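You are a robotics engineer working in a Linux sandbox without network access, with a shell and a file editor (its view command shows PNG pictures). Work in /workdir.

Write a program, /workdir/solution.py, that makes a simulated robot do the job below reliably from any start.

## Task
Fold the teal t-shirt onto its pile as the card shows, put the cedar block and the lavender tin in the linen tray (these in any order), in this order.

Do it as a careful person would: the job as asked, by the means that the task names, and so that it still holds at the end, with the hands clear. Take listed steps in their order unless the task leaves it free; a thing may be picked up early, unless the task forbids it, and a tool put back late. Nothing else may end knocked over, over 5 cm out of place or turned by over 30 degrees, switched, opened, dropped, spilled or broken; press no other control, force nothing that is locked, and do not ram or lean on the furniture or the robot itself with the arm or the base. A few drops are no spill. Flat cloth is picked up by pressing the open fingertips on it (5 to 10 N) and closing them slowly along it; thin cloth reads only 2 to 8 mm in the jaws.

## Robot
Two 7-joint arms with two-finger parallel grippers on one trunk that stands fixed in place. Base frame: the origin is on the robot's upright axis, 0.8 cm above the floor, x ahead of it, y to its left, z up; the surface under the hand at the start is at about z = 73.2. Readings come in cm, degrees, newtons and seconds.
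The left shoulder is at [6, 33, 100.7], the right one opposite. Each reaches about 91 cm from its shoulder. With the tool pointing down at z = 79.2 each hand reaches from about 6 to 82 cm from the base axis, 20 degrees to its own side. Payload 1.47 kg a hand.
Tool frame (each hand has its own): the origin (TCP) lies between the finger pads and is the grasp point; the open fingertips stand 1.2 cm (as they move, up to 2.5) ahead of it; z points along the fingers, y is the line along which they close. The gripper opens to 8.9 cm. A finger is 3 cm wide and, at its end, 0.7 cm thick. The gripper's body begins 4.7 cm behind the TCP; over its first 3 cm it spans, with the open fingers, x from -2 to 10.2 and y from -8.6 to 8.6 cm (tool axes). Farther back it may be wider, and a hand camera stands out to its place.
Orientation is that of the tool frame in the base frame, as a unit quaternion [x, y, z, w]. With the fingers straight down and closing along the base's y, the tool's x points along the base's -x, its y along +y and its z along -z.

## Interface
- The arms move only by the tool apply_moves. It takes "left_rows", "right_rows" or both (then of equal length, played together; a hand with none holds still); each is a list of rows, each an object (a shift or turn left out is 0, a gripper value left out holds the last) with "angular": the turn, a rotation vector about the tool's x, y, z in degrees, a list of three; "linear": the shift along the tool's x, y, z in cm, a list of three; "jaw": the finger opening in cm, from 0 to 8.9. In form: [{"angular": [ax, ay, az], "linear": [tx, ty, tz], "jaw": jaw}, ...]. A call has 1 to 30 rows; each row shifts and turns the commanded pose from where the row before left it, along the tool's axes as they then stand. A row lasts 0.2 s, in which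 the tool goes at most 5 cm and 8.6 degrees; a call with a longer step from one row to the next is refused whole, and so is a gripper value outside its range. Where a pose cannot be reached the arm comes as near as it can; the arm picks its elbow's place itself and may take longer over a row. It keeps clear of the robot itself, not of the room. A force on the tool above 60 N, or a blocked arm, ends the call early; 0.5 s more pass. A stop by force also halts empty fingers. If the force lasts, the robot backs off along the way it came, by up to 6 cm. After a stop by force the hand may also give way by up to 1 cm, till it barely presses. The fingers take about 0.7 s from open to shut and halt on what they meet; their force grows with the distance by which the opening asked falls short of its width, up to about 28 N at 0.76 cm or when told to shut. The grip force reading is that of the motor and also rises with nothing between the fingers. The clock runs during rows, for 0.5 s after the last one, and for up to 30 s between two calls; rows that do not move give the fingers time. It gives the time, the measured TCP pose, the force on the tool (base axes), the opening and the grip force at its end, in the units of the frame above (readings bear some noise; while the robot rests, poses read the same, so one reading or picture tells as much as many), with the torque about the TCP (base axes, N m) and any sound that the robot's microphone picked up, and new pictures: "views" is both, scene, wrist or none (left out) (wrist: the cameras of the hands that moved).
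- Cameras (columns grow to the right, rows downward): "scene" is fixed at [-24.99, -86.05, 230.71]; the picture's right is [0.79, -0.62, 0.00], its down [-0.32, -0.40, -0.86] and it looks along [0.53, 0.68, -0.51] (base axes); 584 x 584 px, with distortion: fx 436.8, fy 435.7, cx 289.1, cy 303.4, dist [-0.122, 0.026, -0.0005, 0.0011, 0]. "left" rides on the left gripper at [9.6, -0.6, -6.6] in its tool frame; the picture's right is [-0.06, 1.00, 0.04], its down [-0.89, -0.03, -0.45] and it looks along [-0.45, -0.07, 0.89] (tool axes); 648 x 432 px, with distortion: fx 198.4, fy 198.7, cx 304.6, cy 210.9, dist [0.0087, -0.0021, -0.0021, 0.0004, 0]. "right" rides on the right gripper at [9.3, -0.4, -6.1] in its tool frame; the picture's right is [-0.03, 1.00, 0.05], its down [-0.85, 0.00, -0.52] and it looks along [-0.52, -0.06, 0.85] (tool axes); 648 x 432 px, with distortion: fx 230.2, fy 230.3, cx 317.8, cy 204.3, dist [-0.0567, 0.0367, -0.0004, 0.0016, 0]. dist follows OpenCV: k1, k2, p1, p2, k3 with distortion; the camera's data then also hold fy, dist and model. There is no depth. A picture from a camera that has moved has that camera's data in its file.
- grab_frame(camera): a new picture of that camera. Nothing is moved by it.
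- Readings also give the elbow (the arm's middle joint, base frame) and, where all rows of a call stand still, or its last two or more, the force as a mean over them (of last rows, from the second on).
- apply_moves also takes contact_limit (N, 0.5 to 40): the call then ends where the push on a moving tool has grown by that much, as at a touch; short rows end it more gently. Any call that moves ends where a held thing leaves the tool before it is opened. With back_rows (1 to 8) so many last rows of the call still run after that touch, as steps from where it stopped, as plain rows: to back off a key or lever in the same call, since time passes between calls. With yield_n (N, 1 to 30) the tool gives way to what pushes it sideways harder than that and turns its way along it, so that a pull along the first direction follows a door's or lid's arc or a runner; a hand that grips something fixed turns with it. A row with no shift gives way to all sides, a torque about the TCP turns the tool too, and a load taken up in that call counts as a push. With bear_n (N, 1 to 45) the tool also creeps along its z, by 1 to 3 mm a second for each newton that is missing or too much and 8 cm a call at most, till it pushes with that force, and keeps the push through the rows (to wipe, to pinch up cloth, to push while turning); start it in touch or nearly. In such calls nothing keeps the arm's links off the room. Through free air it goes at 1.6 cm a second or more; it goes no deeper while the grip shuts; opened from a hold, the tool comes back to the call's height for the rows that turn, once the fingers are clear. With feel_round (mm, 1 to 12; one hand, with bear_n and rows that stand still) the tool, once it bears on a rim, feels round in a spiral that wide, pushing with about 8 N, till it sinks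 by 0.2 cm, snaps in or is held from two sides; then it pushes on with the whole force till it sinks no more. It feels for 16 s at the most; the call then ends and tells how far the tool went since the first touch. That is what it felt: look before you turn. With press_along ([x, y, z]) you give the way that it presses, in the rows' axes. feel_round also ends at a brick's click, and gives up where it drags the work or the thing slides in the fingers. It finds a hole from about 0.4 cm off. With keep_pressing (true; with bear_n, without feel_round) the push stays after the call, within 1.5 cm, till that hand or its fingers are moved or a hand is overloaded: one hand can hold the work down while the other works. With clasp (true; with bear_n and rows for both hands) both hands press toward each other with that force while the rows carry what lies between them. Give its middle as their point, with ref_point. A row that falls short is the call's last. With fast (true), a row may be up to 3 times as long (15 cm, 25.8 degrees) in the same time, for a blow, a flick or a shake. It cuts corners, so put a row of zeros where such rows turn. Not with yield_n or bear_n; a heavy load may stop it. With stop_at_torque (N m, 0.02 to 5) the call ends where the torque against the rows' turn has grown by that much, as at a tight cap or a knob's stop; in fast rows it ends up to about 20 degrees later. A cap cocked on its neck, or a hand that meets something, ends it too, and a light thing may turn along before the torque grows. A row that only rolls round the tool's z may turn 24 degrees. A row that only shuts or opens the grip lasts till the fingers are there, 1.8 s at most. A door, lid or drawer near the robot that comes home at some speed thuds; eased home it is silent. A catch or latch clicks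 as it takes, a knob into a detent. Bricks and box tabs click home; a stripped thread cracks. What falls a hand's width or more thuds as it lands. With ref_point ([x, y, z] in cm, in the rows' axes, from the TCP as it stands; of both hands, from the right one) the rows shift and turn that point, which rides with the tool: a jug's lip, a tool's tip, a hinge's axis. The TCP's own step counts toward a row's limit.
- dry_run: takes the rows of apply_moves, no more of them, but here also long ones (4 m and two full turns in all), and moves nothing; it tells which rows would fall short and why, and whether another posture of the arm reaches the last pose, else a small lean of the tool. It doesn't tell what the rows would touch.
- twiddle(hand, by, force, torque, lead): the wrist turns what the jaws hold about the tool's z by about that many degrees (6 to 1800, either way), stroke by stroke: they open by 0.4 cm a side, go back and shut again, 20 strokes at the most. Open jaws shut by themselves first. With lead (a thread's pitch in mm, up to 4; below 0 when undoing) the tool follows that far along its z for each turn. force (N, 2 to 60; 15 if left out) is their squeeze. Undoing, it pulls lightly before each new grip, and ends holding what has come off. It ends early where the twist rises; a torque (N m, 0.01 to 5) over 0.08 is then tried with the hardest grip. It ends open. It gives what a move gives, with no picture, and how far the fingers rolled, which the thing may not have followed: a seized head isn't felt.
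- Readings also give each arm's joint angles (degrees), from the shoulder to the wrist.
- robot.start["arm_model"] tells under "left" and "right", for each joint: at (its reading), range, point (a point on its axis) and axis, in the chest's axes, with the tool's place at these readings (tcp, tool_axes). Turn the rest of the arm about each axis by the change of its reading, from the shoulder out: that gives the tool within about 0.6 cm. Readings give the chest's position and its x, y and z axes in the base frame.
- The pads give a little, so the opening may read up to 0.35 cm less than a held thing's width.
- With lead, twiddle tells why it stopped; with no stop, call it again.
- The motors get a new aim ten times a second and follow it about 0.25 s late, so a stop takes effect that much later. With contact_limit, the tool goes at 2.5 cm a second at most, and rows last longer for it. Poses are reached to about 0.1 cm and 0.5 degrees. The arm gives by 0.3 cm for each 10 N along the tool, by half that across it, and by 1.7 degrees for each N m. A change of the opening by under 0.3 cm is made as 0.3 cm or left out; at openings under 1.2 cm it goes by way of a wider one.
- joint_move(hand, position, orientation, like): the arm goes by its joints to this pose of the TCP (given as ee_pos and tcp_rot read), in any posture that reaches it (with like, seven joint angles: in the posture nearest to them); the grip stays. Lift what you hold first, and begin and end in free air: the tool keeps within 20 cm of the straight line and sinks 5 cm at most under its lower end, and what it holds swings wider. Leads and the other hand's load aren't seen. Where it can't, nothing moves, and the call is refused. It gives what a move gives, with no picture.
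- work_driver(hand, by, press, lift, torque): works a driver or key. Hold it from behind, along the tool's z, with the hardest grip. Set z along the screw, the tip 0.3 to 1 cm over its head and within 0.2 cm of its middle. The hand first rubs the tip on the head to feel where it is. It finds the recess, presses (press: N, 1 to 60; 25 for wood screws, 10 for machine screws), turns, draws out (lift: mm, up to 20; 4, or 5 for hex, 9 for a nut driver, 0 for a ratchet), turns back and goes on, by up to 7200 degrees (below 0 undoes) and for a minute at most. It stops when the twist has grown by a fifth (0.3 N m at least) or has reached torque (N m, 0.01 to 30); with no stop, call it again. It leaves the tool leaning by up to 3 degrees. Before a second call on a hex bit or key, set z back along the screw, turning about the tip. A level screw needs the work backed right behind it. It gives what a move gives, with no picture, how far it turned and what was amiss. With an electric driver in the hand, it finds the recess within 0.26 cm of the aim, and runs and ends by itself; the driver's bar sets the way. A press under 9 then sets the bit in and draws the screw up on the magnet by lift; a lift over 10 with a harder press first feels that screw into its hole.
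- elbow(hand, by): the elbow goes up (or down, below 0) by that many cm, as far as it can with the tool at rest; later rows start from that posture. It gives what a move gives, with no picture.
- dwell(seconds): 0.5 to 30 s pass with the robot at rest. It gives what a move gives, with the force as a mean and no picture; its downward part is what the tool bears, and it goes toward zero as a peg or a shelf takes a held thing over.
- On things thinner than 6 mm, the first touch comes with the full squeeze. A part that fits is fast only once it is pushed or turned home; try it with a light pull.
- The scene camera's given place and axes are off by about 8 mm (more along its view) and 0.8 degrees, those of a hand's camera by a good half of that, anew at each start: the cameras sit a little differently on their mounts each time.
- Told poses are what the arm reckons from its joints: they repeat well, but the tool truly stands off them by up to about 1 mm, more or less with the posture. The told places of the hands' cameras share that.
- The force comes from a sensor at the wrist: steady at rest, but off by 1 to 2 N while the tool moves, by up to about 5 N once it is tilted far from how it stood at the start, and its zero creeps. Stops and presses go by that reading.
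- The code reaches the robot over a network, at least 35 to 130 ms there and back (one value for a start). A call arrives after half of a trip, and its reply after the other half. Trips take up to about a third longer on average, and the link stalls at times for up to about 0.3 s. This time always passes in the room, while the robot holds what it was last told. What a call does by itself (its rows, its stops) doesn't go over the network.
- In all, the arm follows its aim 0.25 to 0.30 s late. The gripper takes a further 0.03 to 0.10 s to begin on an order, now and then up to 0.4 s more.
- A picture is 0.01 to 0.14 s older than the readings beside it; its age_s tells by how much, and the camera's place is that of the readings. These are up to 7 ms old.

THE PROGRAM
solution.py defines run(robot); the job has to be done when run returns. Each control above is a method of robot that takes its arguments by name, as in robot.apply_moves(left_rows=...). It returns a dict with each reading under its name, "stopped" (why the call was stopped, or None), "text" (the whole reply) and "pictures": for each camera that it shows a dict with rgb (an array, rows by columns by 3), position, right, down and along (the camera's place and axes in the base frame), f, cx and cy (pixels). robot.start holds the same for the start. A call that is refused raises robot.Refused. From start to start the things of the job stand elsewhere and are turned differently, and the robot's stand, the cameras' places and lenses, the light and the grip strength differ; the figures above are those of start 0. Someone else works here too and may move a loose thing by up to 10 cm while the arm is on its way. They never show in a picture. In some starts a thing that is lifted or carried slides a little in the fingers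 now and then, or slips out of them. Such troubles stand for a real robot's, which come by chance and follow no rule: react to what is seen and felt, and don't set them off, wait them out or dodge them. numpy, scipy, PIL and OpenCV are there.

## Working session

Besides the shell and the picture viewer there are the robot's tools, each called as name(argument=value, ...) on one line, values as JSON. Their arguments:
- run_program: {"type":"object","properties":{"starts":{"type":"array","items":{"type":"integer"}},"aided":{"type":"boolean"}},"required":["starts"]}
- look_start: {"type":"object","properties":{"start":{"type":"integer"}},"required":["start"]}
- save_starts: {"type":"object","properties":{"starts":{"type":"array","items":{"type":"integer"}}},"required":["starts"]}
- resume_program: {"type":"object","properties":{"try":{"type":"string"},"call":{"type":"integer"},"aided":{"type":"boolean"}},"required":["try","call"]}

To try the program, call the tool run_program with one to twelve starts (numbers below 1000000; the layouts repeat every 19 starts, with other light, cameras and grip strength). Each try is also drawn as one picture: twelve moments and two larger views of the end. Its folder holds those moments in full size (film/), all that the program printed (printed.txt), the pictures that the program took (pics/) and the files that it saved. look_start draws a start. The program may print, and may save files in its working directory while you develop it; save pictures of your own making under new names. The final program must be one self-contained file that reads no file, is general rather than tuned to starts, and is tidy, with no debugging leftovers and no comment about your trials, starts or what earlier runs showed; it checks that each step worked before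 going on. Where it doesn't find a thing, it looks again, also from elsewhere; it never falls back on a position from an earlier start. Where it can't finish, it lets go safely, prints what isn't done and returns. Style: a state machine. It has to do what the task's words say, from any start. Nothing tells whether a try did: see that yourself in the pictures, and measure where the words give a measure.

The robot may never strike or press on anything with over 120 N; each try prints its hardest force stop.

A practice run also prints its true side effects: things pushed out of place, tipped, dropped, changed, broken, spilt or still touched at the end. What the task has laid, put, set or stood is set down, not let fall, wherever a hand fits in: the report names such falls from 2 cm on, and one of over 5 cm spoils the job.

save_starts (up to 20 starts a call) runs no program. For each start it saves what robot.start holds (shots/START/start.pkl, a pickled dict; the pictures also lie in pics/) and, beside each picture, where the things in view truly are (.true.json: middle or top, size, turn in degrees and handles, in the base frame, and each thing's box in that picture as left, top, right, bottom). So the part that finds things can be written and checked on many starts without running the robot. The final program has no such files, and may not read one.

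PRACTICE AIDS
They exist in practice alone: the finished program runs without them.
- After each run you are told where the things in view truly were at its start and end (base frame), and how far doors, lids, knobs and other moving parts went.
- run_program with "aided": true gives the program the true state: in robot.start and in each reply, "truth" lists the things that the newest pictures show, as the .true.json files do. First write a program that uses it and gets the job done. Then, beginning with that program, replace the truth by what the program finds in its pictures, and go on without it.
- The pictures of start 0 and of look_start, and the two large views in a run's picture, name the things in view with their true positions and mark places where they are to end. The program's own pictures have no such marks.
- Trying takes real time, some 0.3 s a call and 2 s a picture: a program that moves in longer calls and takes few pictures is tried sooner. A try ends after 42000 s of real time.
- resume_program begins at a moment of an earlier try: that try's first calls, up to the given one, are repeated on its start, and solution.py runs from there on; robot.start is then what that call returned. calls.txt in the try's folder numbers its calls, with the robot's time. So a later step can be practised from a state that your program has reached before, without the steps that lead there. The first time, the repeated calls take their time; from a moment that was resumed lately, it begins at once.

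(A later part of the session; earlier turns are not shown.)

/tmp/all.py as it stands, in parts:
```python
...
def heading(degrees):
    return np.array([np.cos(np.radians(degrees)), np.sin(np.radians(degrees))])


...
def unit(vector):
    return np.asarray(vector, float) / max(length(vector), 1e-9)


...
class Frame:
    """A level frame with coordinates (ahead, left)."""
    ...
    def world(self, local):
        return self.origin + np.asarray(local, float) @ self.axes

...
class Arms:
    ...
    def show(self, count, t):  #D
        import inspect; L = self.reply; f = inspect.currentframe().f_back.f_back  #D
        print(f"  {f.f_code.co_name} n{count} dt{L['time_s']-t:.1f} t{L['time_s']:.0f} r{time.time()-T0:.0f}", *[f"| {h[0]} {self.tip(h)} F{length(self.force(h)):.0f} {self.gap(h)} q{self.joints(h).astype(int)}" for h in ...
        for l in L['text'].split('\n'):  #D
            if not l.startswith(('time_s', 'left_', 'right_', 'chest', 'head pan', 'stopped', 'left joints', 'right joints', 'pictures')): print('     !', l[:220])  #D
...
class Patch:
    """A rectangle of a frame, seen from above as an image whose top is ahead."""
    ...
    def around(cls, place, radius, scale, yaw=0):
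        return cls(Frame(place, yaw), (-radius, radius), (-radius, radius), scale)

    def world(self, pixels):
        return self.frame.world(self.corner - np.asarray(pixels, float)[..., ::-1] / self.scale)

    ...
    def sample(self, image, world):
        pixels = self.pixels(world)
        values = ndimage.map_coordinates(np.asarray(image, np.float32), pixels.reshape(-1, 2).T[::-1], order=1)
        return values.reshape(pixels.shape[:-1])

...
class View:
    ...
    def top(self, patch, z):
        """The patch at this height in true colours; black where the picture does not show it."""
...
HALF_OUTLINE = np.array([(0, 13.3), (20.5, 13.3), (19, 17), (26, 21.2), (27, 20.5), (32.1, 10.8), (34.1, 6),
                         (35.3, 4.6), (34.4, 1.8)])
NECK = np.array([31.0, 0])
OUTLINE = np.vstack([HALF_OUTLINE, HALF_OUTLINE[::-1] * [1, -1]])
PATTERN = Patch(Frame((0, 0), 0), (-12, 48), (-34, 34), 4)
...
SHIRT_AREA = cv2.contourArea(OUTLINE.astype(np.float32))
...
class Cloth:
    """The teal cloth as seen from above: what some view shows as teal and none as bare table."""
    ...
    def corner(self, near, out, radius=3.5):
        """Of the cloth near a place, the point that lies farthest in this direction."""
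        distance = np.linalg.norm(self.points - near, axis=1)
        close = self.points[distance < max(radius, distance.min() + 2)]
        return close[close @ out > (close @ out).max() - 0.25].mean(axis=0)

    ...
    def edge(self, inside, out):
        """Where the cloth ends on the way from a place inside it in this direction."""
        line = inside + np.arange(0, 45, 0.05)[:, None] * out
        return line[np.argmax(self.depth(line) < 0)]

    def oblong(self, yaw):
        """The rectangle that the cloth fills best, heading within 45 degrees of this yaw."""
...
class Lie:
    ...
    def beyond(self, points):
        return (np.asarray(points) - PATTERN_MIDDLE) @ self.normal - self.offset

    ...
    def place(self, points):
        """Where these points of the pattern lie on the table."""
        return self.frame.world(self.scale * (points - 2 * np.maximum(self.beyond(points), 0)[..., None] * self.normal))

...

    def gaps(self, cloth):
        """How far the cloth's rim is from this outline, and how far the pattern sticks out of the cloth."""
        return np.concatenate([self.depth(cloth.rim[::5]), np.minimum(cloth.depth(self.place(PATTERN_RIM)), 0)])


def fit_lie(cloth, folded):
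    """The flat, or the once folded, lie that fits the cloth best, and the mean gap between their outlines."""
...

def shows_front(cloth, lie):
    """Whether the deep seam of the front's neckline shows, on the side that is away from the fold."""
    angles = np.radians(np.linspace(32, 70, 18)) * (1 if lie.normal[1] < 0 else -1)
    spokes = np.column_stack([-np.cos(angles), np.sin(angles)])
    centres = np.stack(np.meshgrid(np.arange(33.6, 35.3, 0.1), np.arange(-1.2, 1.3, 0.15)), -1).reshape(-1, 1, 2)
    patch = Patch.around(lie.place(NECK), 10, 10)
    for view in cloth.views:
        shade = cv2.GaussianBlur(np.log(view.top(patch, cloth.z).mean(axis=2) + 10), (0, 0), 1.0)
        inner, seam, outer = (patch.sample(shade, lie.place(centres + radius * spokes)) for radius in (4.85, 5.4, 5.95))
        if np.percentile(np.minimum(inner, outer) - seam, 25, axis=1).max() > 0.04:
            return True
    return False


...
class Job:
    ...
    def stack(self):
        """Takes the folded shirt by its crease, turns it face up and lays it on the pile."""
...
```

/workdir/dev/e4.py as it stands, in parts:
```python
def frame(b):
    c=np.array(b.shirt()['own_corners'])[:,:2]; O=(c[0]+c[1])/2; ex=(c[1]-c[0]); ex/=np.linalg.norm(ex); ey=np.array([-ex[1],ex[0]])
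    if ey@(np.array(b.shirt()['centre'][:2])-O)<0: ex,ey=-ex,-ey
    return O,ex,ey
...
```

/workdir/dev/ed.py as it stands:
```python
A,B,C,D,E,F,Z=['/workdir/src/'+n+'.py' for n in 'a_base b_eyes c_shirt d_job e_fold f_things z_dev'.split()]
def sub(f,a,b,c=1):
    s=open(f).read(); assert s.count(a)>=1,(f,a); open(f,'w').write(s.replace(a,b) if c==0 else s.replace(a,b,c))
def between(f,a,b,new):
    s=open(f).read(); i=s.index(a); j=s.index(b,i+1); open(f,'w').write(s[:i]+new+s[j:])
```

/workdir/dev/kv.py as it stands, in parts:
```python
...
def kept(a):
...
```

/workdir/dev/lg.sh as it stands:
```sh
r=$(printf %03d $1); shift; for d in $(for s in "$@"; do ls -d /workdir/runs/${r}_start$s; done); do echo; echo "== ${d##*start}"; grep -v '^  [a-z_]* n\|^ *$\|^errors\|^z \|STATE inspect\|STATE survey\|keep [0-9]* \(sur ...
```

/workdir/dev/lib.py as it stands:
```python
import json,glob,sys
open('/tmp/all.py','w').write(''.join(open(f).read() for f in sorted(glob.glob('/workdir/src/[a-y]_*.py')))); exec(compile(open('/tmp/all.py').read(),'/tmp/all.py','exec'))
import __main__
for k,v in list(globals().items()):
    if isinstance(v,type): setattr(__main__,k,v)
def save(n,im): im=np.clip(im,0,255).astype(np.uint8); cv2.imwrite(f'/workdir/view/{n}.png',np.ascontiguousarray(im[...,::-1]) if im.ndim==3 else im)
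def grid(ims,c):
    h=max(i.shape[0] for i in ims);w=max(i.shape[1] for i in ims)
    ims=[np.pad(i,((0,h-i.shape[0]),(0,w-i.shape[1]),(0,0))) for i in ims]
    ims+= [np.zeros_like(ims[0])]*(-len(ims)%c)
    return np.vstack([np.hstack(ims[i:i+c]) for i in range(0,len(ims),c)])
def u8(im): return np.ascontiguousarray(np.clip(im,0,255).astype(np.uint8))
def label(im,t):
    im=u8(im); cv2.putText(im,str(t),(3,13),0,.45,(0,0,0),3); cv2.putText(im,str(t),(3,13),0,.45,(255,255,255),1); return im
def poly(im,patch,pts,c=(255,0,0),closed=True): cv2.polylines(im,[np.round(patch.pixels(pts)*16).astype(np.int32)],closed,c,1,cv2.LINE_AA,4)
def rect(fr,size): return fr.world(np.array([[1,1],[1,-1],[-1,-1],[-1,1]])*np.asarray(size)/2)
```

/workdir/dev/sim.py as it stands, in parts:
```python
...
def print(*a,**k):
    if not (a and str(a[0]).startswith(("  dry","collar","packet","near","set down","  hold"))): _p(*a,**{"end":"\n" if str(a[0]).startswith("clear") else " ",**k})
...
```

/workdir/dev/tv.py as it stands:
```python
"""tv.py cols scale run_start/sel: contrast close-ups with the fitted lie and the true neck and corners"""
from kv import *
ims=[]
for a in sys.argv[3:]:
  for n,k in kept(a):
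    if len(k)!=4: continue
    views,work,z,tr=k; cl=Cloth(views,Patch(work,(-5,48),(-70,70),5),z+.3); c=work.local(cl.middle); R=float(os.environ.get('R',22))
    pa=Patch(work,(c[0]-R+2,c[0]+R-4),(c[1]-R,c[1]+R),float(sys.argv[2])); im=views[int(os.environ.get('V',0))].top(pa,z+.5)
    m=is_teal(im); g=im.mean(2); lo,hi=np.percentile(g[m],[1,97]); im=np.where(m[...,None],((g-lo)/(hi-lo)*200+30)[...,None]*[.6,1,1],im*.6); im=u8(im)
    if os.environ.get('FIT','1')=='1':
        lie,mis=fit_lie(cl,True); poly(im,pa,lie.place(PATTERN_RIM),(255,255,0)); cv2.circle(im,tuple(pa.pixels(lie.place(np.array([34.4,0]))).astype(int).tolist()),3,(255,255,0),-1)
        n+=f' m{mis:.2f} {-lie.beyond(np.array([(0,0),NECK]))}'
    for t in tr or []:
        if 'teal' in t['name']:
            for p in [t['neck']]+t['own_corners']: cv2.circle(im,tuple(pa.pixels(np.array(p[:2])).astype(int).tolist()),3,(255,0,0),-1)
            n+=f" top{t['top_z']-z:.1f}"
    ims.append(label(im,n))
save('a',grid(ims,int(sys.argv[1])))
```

run_program(starts=[11,30,49,68], aided=true)

```text
start 11: the program ran to its end; ended at 122 s after 83 calls; force stops 0; side effects: none; picture: runs/025_start11/film.png
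truly, at the start (base frame, cm): teal baby t-shirt middle [69.1, -11.4, 74.5], its own corners (two of the hem, then the upper outer ends) [[52.7, 4.2, 74.4], [49.4, -22.5, 74.7], [75.3, -33.3, 74.5], [80.4, 8.2, 74.5]], the middle of its top edge [85.1, -13.4, 74.4], 100% lying open; cedar block middle [61.3, 29.3, 75.2], turned -73.0 degrees; linen tray top [64.4, -53.7, 74.6], turned -98.0 degrees; lavender tin middle [59.9, 15.2, 75.3], turned 0.0 degrees
truly, at the end (base frame, cm): teal baby t-shirt middle [71.2, -9.0, 74.7], its own corners (two of the hem, then the upper outer ends) [[72.7, -25.7, 75.0], [61.7, -26.2, 74.4], [53.5, -0.6, 74.3], [69.9, 1.3, 75.1]], the middle of its top edge [74.1, 6.3, 74.5], 72% lying open; linen tray top [64.4, -53.7, 74.6], turned -98.0 degrees; linen tray middle [64.4, -53.7, 75.3], turned -98.0 degrees; folded baby t-shirt middle [60.4, -53.0, 75.6], turned -100.0 degrees; folded baby t-shirt middle [59.7, -53.6, 77.6], turned -97.0 degrees; folding card middle [88.2, -53.2, 85.9], turned -95.0 degrees; brown carton left bottom flap middle [59.4, -4.8, 40.6], turned to 0.0 degrees (shut 90.0, open 0.0)
truly, parts that move: brown carton left bottom flap turns from 90 (shut) to 0 (open) degrees: 0 at the start, 0 to 0 on the way, 0 at the end; brown carton back bottom flap turns from 90 (shut) to 0 (open) degrees: 0 at the start, 0 to 0 on the way, 0 at the end; brown carton back wall turns from 90 (shut) to 0 (open) degrees: 178 at the start, 178 to 178 on the way, 178 at the end

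start 30: the program ran to its end; ended at 126 s after 83 calls; force stops 0; side effects: none; picture: runs/025_start30/film.png
truly, at the start (base frame, cm): teal baby t-shirt middle [69.1, -11.4, 74.5], its own corners (two of the hem, then the upper outer ends) [[52.7, 4.2, 74.4], [49.4, -22.5, 74.7], [75.3, -33.3, 74.5], [80.4, 8.2, 74.5]], the middle of its top edge [85.1, -13.4, 74.4], 100% lying open; cedar block middle [61.3, 29.3, 75.2], turned -73.0 degrees; linen tray top [64.4, -53.7, 74.6], turned -98.0 degrees; lavender tin middle [59.9, 15.2, 75.3], turned 0.0 degrees
truly, at the end (base frame, cm): teal baby t-shirt middle [72.1, -10.2, 74.9], its own corners (two of the hem, then the upper outer ends) [[72.1, -25.2, 74.8], [64.7, -28.0, 74.4], [54.8, -2.2, 74.4], [69.4, 1.1, 74.9]], the middle of its top edge [75.1, 3.9, 74.4], 64% lying open; linen tray top [64.4, -53.7, 74.6], turned -98.0 degrees; lavender tin middle [59.9, 15.2, 75.3], turned 0.0 degrees; linen tray middle [64.4, -53.7, 75.3], turned -98.0 degrees; folded baby t-shirt middle [60.4, -53.0, 75.6], turned -100.0 degrees; folded baby t-shirt middle [59.7, -53.6, 77.6], turned -97.0 degrees; folding card middle [88.2, -53.2, 85.9], turned -95.0 degrees; brown carton left bottom flap middle [59.4, -4.8, 40.6], turned to 0.0 degrees (shut 90.0, open 0.0); brown carton back top flap middle [61.7, -32.2, 40.9], turned to 0.0 degrees (shut 90.0, open 0.0); olive soap middle [57.0, 13.6, 42.2], turned -96.0 degrees
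truly, parts that move: brown carton left bottom flap turns from 90 (shut) to 0 (open) degrees: 0 at the start, 0 to 0 on the way, 0 at the end; brown carton back bottom flap turns from 90 (shut) to 0 (open) degrees: 0 at the start, 0 to 0 on the way, 0 at the end; brown carton back top flap turns from 90 (shut) to 0 (open) degrees: 0 at the start, 0 to 0 on the way, 0 at the end; brown carton back wall turns from 90 (shut) to 0 (open) degrees: 178 at the start, 178 to 178 on the way, 178 at the end

start 49: the program ran to its end; ended at 119 s after 83 calls; force stops 0; side effects: none; picture: runs/025_start49/film.png
truly, at the start (base frame, cm): teal baby t-shirt middle [69.1, -11.4, 74.5], its own corners (two of the hem, then the upper outer ends) [[52.7, 4.2, 74.4], [49.4, -22.5, 74.7], [75.3, -33.3, 74.5], [80.4, 8.2, 74.5]], the middle of its top edge [85.1, -13.4, 74.4], 100% lying open; cedar block middle [61.3, 29.3, 75.2], turned -73.0 degrees; linen tray top [64.4, -53.7, 74.6], turned -98.0 degrees; lavender tin middle [59.9, 15.2, 75.3], turned 0.0 degrees; folded baby t-shirt middle [59.7, -53.6, 77.6], turned -97.0 degrees; folded baby t-shirt middle [60.4, -53.0, 75.6], turned -100.0 degrees; linen tray middle [64.4, -53.7, 75.3], turned -98.0 degrees; folding card middle [88.2, -53.2, 85.9], turned -95.0 degrees
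truly, at the end (base frame, cm): teal baby t-shirt middle [71.6, -10.1, 74.7], its own corners (two of the hem, then the upper outer ends) [[72.9, -26.4, 75.1], [62.6, -28.3, 74.4], [53.5, -2.1, 74.7], [70.2, 0.3, 74.8]], the middle of its top edge [74.2, 5.1, 74.4], 74% lying open; cedar block middle [61.3, 29.3, 75.2], turned -73.0 degrees; lavender tin middle [59.9, 15.2, 75.3], turned 0.0 degrees; linen tray middle [64.4, -53.7, 75.3], turned -98.0 degrees; folded baby t-shirt middle [60.4, -53.0, 75.6], turned -100.0 degrees; folded baby t-shirt middle [59.7, -53.6, 77.6], turned -97.0 degrees; folding card middle [88.2, -53.2, 85.9], turned -95.0 degrees; brown carton left bottom flap middle [59.4, -4.8, 40.6], turned to 0.0 degrees (shut 90.0, open 0.0); brown carton left wall middle [66.5, -10.2, 40.6], turned to 2.0 degrees (shut 90.0, open 0.0); rose soap middle [65.4, 13.1, 42.2], turned -92.0 degrees
truly, parts that move: brown carton left bottom flap turns from 90 (shut) to 0 (open) degrees: 0 at the start, 0 to 0 on the way, 0 at the end; brown carton left wall turns from 90 (shut) to 0 (open) degrees: 2 at the start, 2 to 2 on the way, 2 at the end; brown carton front bottom flap turns from 90 (shut) to 0 (open) degrees: 0 at the start, 0 to 0 on the way, 0 at the end; brown carton back bottom flap turns from 90 (shut) to 0 (open) degrees: 0 at the start, 0 to 0 on the way, 0 at the end; brown carton back top flap turns from 90 (shut) to 0 (open) degrees: 0 at the start, 0 to 0 on the way, 0 at the end; brown carton back wall turns from 90 (shut) to 0 (open) degrees: 178 at the start, 178 to 178 on the way, 178 at the end

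start 68: the program ran to its end; ended at 126 s after 84 calls; force stops 0; side effects: none; picture: runs/025_start68/film.png
truly, at the start (base frame, cm): teal baby t-shirt middle [69.1, -11.4, 74.5], its own corners (two of the hem, then the upper outer ends) [[52.7, 4.2, 74.4], [49.4, -22.5, 74.7], [75.3, -33.3, 74.5], [80.4, 8.2, 74.5]], the middle of its top edge [85.1, -13.4, 74.4], 100% lying open; cedar block middle [61.3, 29.3, 75.2], turned -73.0 degrees; linen tray top [64.4, -53.7, 74.6], turned -98.0 degrees; lavender tin middle [59.9, 15.2, 75.3], turned 0.0 degrees
truly, at the end (base frame, cm): teal baby t-shirt middle [72.2, -10.3, 75.0], its own corners (two of the hem, then the upper outer ends) [[73.1, -26.1, 74.8], [64.2, -28.1, 74.4], [55.0, -2.1, 75.2], [70.8, 0.8, 74.8]], the middle of its top edge [75.2, 3.5, 74.4], 65% lying open; cedar block middle [61.3, 29.3, 75.2], turned -73.0 degrees; linen tray top [64.4, -53.7, 74.6], turned -98.0 degrees; lavender tin middle [59.9, 15.2, 75.3], turned 0.0 degrees; linen tray middle [64.4, -53.7, 75.3], turned -98.0 degrees; folded baby t-shirt middle [60.4, -53.0, 75.6], turned -100.0 degrees; folded baby t-shirt middle [59.7, -53.6, 77.6], turned -97.0 degrees; folding card middle [88.2, -53.2, 85.9], turned -95.0 degrees; brown carton left bottom flap middle [59.4, -4.8, 40.6], turned to 0.0 degrees (shut 90.0, open 0.0); brown carton back top flap middle [61.7, -32.2, 40.9], turned to 0.0 degrees (shut 90.0, open 0.0); olive soap middle [57.0, 13.6, 42.2], turned -96.0 degrees
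truly, parts that move: brown carton left bottom flap turns from 90 (shut) to 0 (open) degrees: 0 at the start, 0 to 0 on the way, 0 at the end; brown carton front bottom flap turns from 90 (shut) to 0 (open) degrees: 0 at the start, 0 to 0 on the way, 0 at the end; brown carton back bottom flap turns from 90 (shut) to 0 (open) degrees: 0 at the start, 0 to 0 on the way, 0 at the end; brown carton back top flap turns from 90 (shut) to 0 (open) degrees: 0 at the start, 0 to 0 on the way, 0 at the end; brown carton back wall turns from 90 (shut) to 0 (open) degrees: 178 at the start, 178 to 178 on the way, 178 at the end
```

```bash
cd /workdir/dev; python3 sp.py 25; for s in 11 30; do grep -h "PROBE\|^spread" ../runs/025_start$s/printed.txt | sed 's/  */ /g; s/\[ /[/g; s/PROBE//' | head -8; done;  R=20 python3 tv.py 6 7 '25_*/cloth@1:4'
```

```text
                       hAl   hIn   cAl   cIn   len  neck   err   crC   crH  hemN  hemF cuffF    lN    lF   lNk
flip 11/10l m0.06      1.7   2.1   1.5   1.4  25.1   2.5  -0.3   9.1   7.8 -11.7   0.9  -3.8 -16.4 -15.6  17.3
flip 30/10l m0.09      1.5   1.9   1.5   1.0  25.3   0.5  -0.3   9.1   8.0 -11.7   0.8  -3.2 -18.0 -15.8  16.1
flip 49/10l m0.06      1.5   2.2   1.4   1.2  25.4   0.8   0.0   9.0   8.1 -12.1   1.1  -3.2 -17.1 -15.7  17.0
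flip 68/10l m0.06      1.5   1.8   1.6   1.2  25.2  -0.1  -0.2   8.6   7.3 -12.6   0.2  -3.6 -18.1 -15.9  16.3
mean                   1.6   2.0   1.5   1.2  25.3   0.9  -0.2   9.0   7.8 -12.0   0.8  -3.5 -17.4 -15.8  16.7
re   11/14l m0.11      1.2   2.2   1.7   1.4  25.3   0.8  -0.7   8.6   6.9 -12.3   0.5  -3.9 -17.0 -16.7  15.9
re   30/14l m0.18      1.5   2.2   1.5   1.5  25.3   2.3  -0.2   9.5   8.1 -11.0   0.7  -3.8 -16.6 -16.8  14.2
re   49/14l m0.10      1.5   2.1   1.7   1.5  25.0   1.3  -0.4   9.4   7.3 -12.0   0.6  -3.6 -16.9 -16.5  15.7
re   68/14l m0.10      1.5   2.1   1.6   1.2  25.1   2.2  -0.6   9.5   7.9 -10.3   0.6  -4.0 -16.9 -16.4  15.7
mean                   1.4   2.2   1.6   1.4  25.2   1.7  -0.5   9.3   7.6 -11.4   0.6  -3.8 -16.8 -16.6  15.4
spread left centre 24.0 askew -75 35 20
  tips [-31.8 10.6 39.4] [-32. -14.8 34.3] own [-32.5 -15.7 34.3] [-31.4 -19.5 9.7] [-28.6 6. -0.8] [-32.1 9.9 39.3] neck [-31.4 15.6 18.9]
  tips [14.5 10.7 12.7] [10.5 -15. 4.8] own [10.1 -15.7 4.8] [-11.1 -16.3 0.6] [-18.6 10.7 0. ] [14.3 10. 12.4] neck [2.5 17.2 0.1]
  tips [-2.8 10.4 0.9] [2.3 -14.9 1. ] own [1.9 -15.8 1. ] [-11.7 -16.4 0.5] [-18.6 10.7 0. ] [-3.1 9.7 0.9] neck [2.4 17.3 0.1]
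spread left centre 24.0 askew 17 35 20
  tips [-31.9 9.1 39.7] [-32.2 -15.2 34. ] own [-34.7 -17.7 9.6] [-33. -16.7 34.6] [-33.3 10.3 39.3] [-27.7 4.6 0. ] neck [-31.8 12.6 18.1]
  tips [14.1 8.9 12.8] [10.4 -14.9 4.7] own [-11.5 -16.9 0.7] [9.2 -15.9 5.2] [13.5 10.5 12.3] [-19.9 9.1 0.1] neck [0.8 15.9 0.1]
  tips [-3.2 9.2 1.1] [2.3 -15.1 1. ] own [-12.3 -17. 0.5] [1.4 -16.7 1.5] [-3.8 10.5 0.4] [-19.9 9.1 0.1] neck [0.8 15.9 0.1]
spread left centre 24.0 askew -74 35 20
  tips [-31.4 10.4 39.7] [-31.7 -15.2 34.3] own [-32.2 -16.4 34.3] [-32.4 -20.9 9.9] [-30.5 4.4 -1.4] [-31.7 9.8 39.2] neck [-31.2 14.2 18. ]
  tips [14.5 10.6 12.6] [10.4 -15.1 4.5] own [10. -16. 4.6] [-11.4 -18. 0.3] [-20.2 8.8 0. ] [14.5 10. 12. ] neck [0.5 16.1 0.1]
  tips [-2.8 10.5 1. ] [2.3 -15.1 1.1] own [1.8 -16.2 1.2] [-11.7 -18. 0.1] [-20.2 8.7 0. ] [-3.2 9.8 0.3] neck [0.5 16.1 0.1]
spread left centre 24.0 askew 21 35 20
  tips [-32.2 10.2 39.2] [-32.4 -16.4 33.6] own [-33.1 -17.2 9.9] [-32.6 -17.1 34. ] [-32.7 10.6 38.7] [-27.4 3.7 0.4] neck [-29.5 11.6 18.7]
  tips [13.6 10. 12.1] [9.9 -16.4 3.9] own [-10.4 -16.4 0.1] [9.7 -17. 4.4] [13.4 10.1 11.6] [-18.5 8.3 0.1] neck [2.6 13.9 0.1]
  tips [-3.8 10.5 0.6] [1.8 -16.3 0.6] own [-11. -16.6 0.1] [1.6 -17.1 1. ] [-4.2 10.9 0.3] [-18.5 8.3 0.1] neck [2.2 14.2 0.1]
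```

View /workdir/view/a.png

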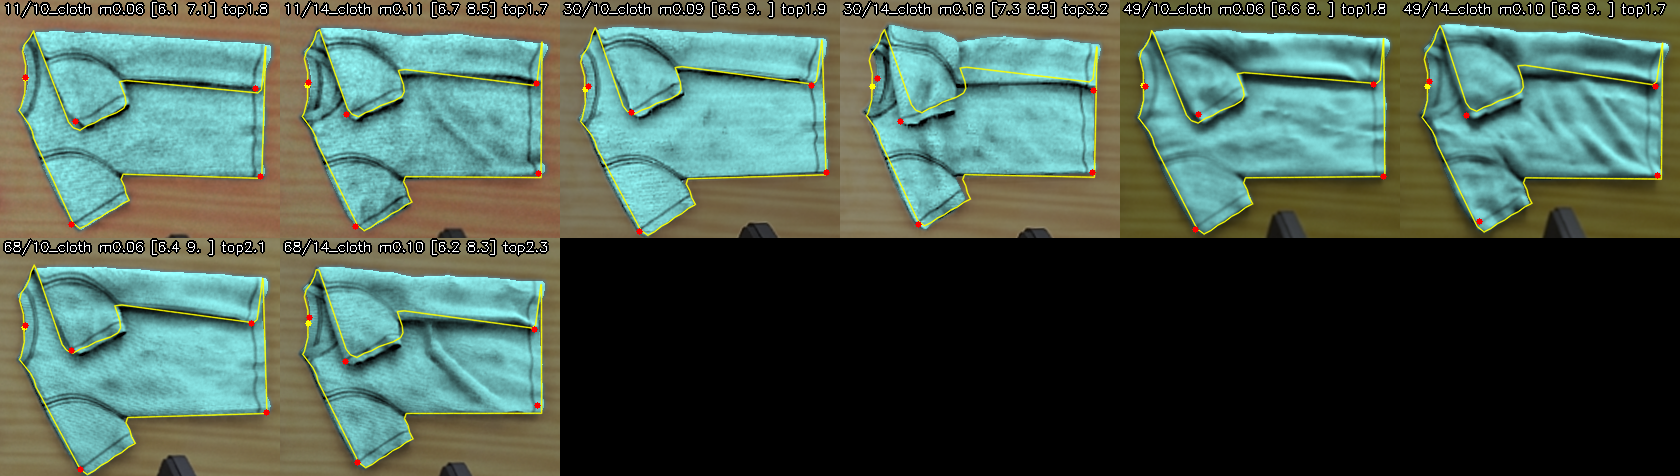

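```bash
cd /workdir/dev; grep -B7 -A3 "HITCH" ../runs/024_start29/printed.txt | cut -c1-260 | head -24; grep -h -A4 "NOTE V" ../runs/024_start{29,33,25}/printed.txt | grep -v keep | cut -c1-200 | head -24; ls ../runs/*/k*_final.pkl | sed 's/.*runs.//; s/_start.*//' | uniq -c
```

```text
  carry n24 dt5.4 t219 r2311 | l [74.4 29.8 87.1] F0 0.33 q[-46  46  58  97 -56  33  22] | r [ 46.7 -38.8  96. ] F1 8.88 q[ 55 -59 -56 147 -62  55  35] 
  look n9 dt2.5 t222 r2346 | l [74.4 29.8 87.1] F0 0.33 q[-46  46  58  97 -56  33  22] | r [56.9 -5.7 93.6] F0 8.88 q[ 132  -16 -100  124  -59   26   59] 
  keep 16 trail
trail [10.2  0.3] 31.6
  pinch n17 dt4.1 t226 r2406 | l [74.4 29.8 87.1] F0 0.33 q[-46  46  58  97 -56  33  22] | r [61.   2.1 73.7] F0 4.03 q[ 175  -71 -116   73  -62   72  -60] 
  squeeze n8 dt2.3 t228 r2446 | l [74.4 29.8 87.1] F0 0.33 q[-46  46  58  97 -56  33  22] | r [62.6  3.  73.3] F6 0.33 q[ 176  -82 -101   66  -78   82  -60] 
     ! right hand out of reach, approached as far as the arm can: row 8 (row 8: joint 1 at its end (1 is at the shoulder); short by 0.1 cm and 0.0 degrees)
HITCH a pose was out of reach
  recover n6 dt1.3 t229 r2471 | l [74.4 29.8 87.1] F0 0.33 q[-46  46  58  97 -56  33  22] | r [62.6  2.7 74.8] F0 4.03 q[175 -88 -90  65 -87  90 -59] 
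     ! right hand out of reach, approached as far as the arm can: row 4 (row 4: joint 1 at its end (1 is at the shoulder); short by 3.6 cm and 0.0 degrees)
HITCH2 a pose was out of reach
STATE inspect t 229.4
  lift_hands n3 dt1.2 t231 r2488 | l [74.4 29.8 87.1] F0 0.33 q[-46  46  58  97 -56  33  22] | r [62.6 -1.2 88.1] F0 4.03 q[170 -76 -84  66 -79 100 -62] 
  unwind n0 dt234.4 t234 r2542 | l [74.4 29.8 87.1] F0 0.33 q[-46  46  58  97 -56  33  22] | r [ 46.8 -38.8  95.9] F0 4.03 q[ 19 -34 -29 152 -22  31   6] 
NOTE V 0
STATE hang_by_cuffs t 203.8
STATE untangle t 203.8
--
NOTE V 1
STATE hang_by_cuffs t 305.9
  pinch n11 dt3.7 t310 r3795 | l [86.5 22.2 73.7] F0 3.99 q[-17  75  40  58 -36  23 -14] | r [ 66.2 -13.4  73.7] F1 3.96 q[15 45  3 84 -2 49 49] 
  squeeze n8 dt2.1 t312 r3834 | l [86.1 20.6 73.2] F5 0.23 q[-15  75  39  60 -36  20 -12] | r [ 67.1 -11.7  73.2] F7 0.2 q[17 48  3 80 -2 50 50] 
--
NOTE V 1
STATE hang_by_cuffs t 111.0
STATE untangle t 111.0
--
NOTE V 2
STATE spread t 251.5
  hold 1 left len 25.2 [True, True]
spread left centre 24.0 askew 70 35 20
--
NOTE V 2
STATE spread t 111.3
  hold 1 left len 20.9 [True, True]
  dry n left (row 1: the arm would meet the other arm; short by 5.9 cm and 8.0 degrees; another posture of the arm reaches the last pose) right (row 1: the arm would meet the other arm; short by 5.6 c
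--
NOTE V 0
      3 015
      8 017
      2 018
      2 019
      2 020
     22 021
      5 022
      4 023
```

```bash
cd /workdir/dev; python3 - <<'E'
from ed import *
s=open(C).read(); i=s.index('def shows_front')
open(C,'w').write(s[:i]+'''def front_neckline(cloth, neck, sides, leeway):
    """How far to the left of the frame at the collar's edge the deep neckline of the shirt's front is centred.

    It is sought on these sides of the middle; None tells that it does not show."""
    spokes = np.array([heading(180 - side * angle) for side in sides for angle in np.linspace(32 - 24 * (len(sides) > 1), 70, 18)])
    centres = np.stack(np.meshgrid(np.arange(-1, 1.1, 0.1), np.arange(-leeway, leeway, 0.15)), -1).reshape(-1, 1, 2)
    patch = Patch.around(neck.origin, 12, 10)
    darkness = []
    for view in cloth.views:
        shade = cv2.GaussianBlur(np.log(view.top(patch, cloth.z).mean(axis=2) + 10), (0, 0), 1.0)
        rings = np.array([patch.sample(shade, neck.world(centres + radius * spokes)) for radius in np.arange(4.4, 6.1, 0.27)])
        seam = (np.minimum(rings[:-4], rings[4:]) - rings[2:-2]).max(axis=0)
        darkness.append(np.percentile(seam, 25, axis=1))
    darkness = np.max(darkness, axis=0)
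    DARK[:] = [round(darkness.max(), 3), centres[np.argmax(darkness), 0]]  #D
    return centres[np.argmax(darkness), 0, 1] if darkness.max() > 0.05 else None
DARK = []  #D


''')
sub(C,'''    def gaps(self, cloth):''','''    def neck(self, cloth, side):
        """The frame in the middle of the collar's edge, from the peak at this side of the collar."""
        ahead, out = self.frame.ahead, side * self.frame.left
        peak = cloth.corner(self.place(COLLAR_PEAK * [1, side]), unit(ahead + 0.2 * out), 2.5)
        return Frame(peak - 0.9 * ahead - COLLAR_PEAK[1] * out, self.frame.yaw)

    def gaps(self, cloth):''')
sub(C,'NECK = np.array([31.0, 0])','NECK = np.array([31.0, 0])\nCOLLAR_PEAK = HALF_OUTLINE[-2]')
E
cat > t4.py <<'E'
from kv import *
import lib
ims=[]
for a in ['21_*/final@-1:','22_*/final','23_*/final@-1:','20_*/final','19_*/final','17_*/final']:
  for n,k in kept(a):
    views,work,z,_=k; v=views[0]; cl=Cloth(views,Patch.around(v.position[:2],30,8),z+.3); fr,size,_=cl.oblong(work.yaw)
    neck=Frame(cl.edge(fr.origin,fr.ahead),fr.yaw); front_neckline(cl,neck,(1,-1),3.5)
    pa=Patch.around(fr.origin,11,8,fr.yaw); im=u8(v.top(pa,z+.3)); c=lib.DARK[1]; poly(im,pa,neck.world([c+6.3*heading(a) for a in range(110,251,10)]),(255,0,0),False)
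    ims.append(label(im,f'{a[:2]}_{n[:-6]} {lib.DARK[0]:.3f} {c[1]:.1f}'))
save('a',grid(ims,9))
o=[]
for a in ['24_*/cloth','23_*/cloth','25_*/cloth']:
  for n,k in kept(a):
    views,work,z,_=k; cl=Cloth(views,Patch(work,(-5,48),(-70,70),5),z+.3)
    if cl.area<.5*SHIRT_AREA: continue
    lie,m=fit_lie(cl,True); crease=-lie.beyond(np.array([(0,0),NECK]))
    if m<.35 and crease.min()>2 and crease.max()<14:
        side=-int(np.sign(lie.normal[1])); front_neckline(cl,lie.neck(cl,side),(side,),1); o.append((lib.DARK[0],n[:-6]))
print(*[f'{n}:{d:.3f}' for d,n in sorted(o)])
E
python3 t4.py
```

```text
49/10:-0.002 6/15:-0.002 68/10:-0.001 29/13:-0.000 21/20:0.001 26/17:0.001 6/11:0.001 2/11:0.003 24/18:0.003 28/13:0.004 28/17:0.004 33/19:0.004 30/10:0.006 32/15:0.006 28/25:0.007 27/21:0.008 11/10:0.009 24/14:0.009 5/10:0.010 5/15:0.010 11/07:0.011 21/16:0.014 9/14:0.014 33/21:0.016 26/13:0.018 31/13:0.019 5/12:0.019 23/15:0.021 23/19:0.022 22/13:0.035 0/12:0.038 21/22:0.074 26/23:0.093 25/22:0.094 49/14:0.104 5/11:0.113 33/13:0.129 9/13:0.135 24/20:0.138 2/10:0.144 26/15:0.146 28/11:0.150 30/14:0.152 11/14:0.153 68/14:0.164 28/23:0.171 24/16:0.177 1/16:0.187 23/13:0.200 0/11:0.228 6/16:0.230
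```

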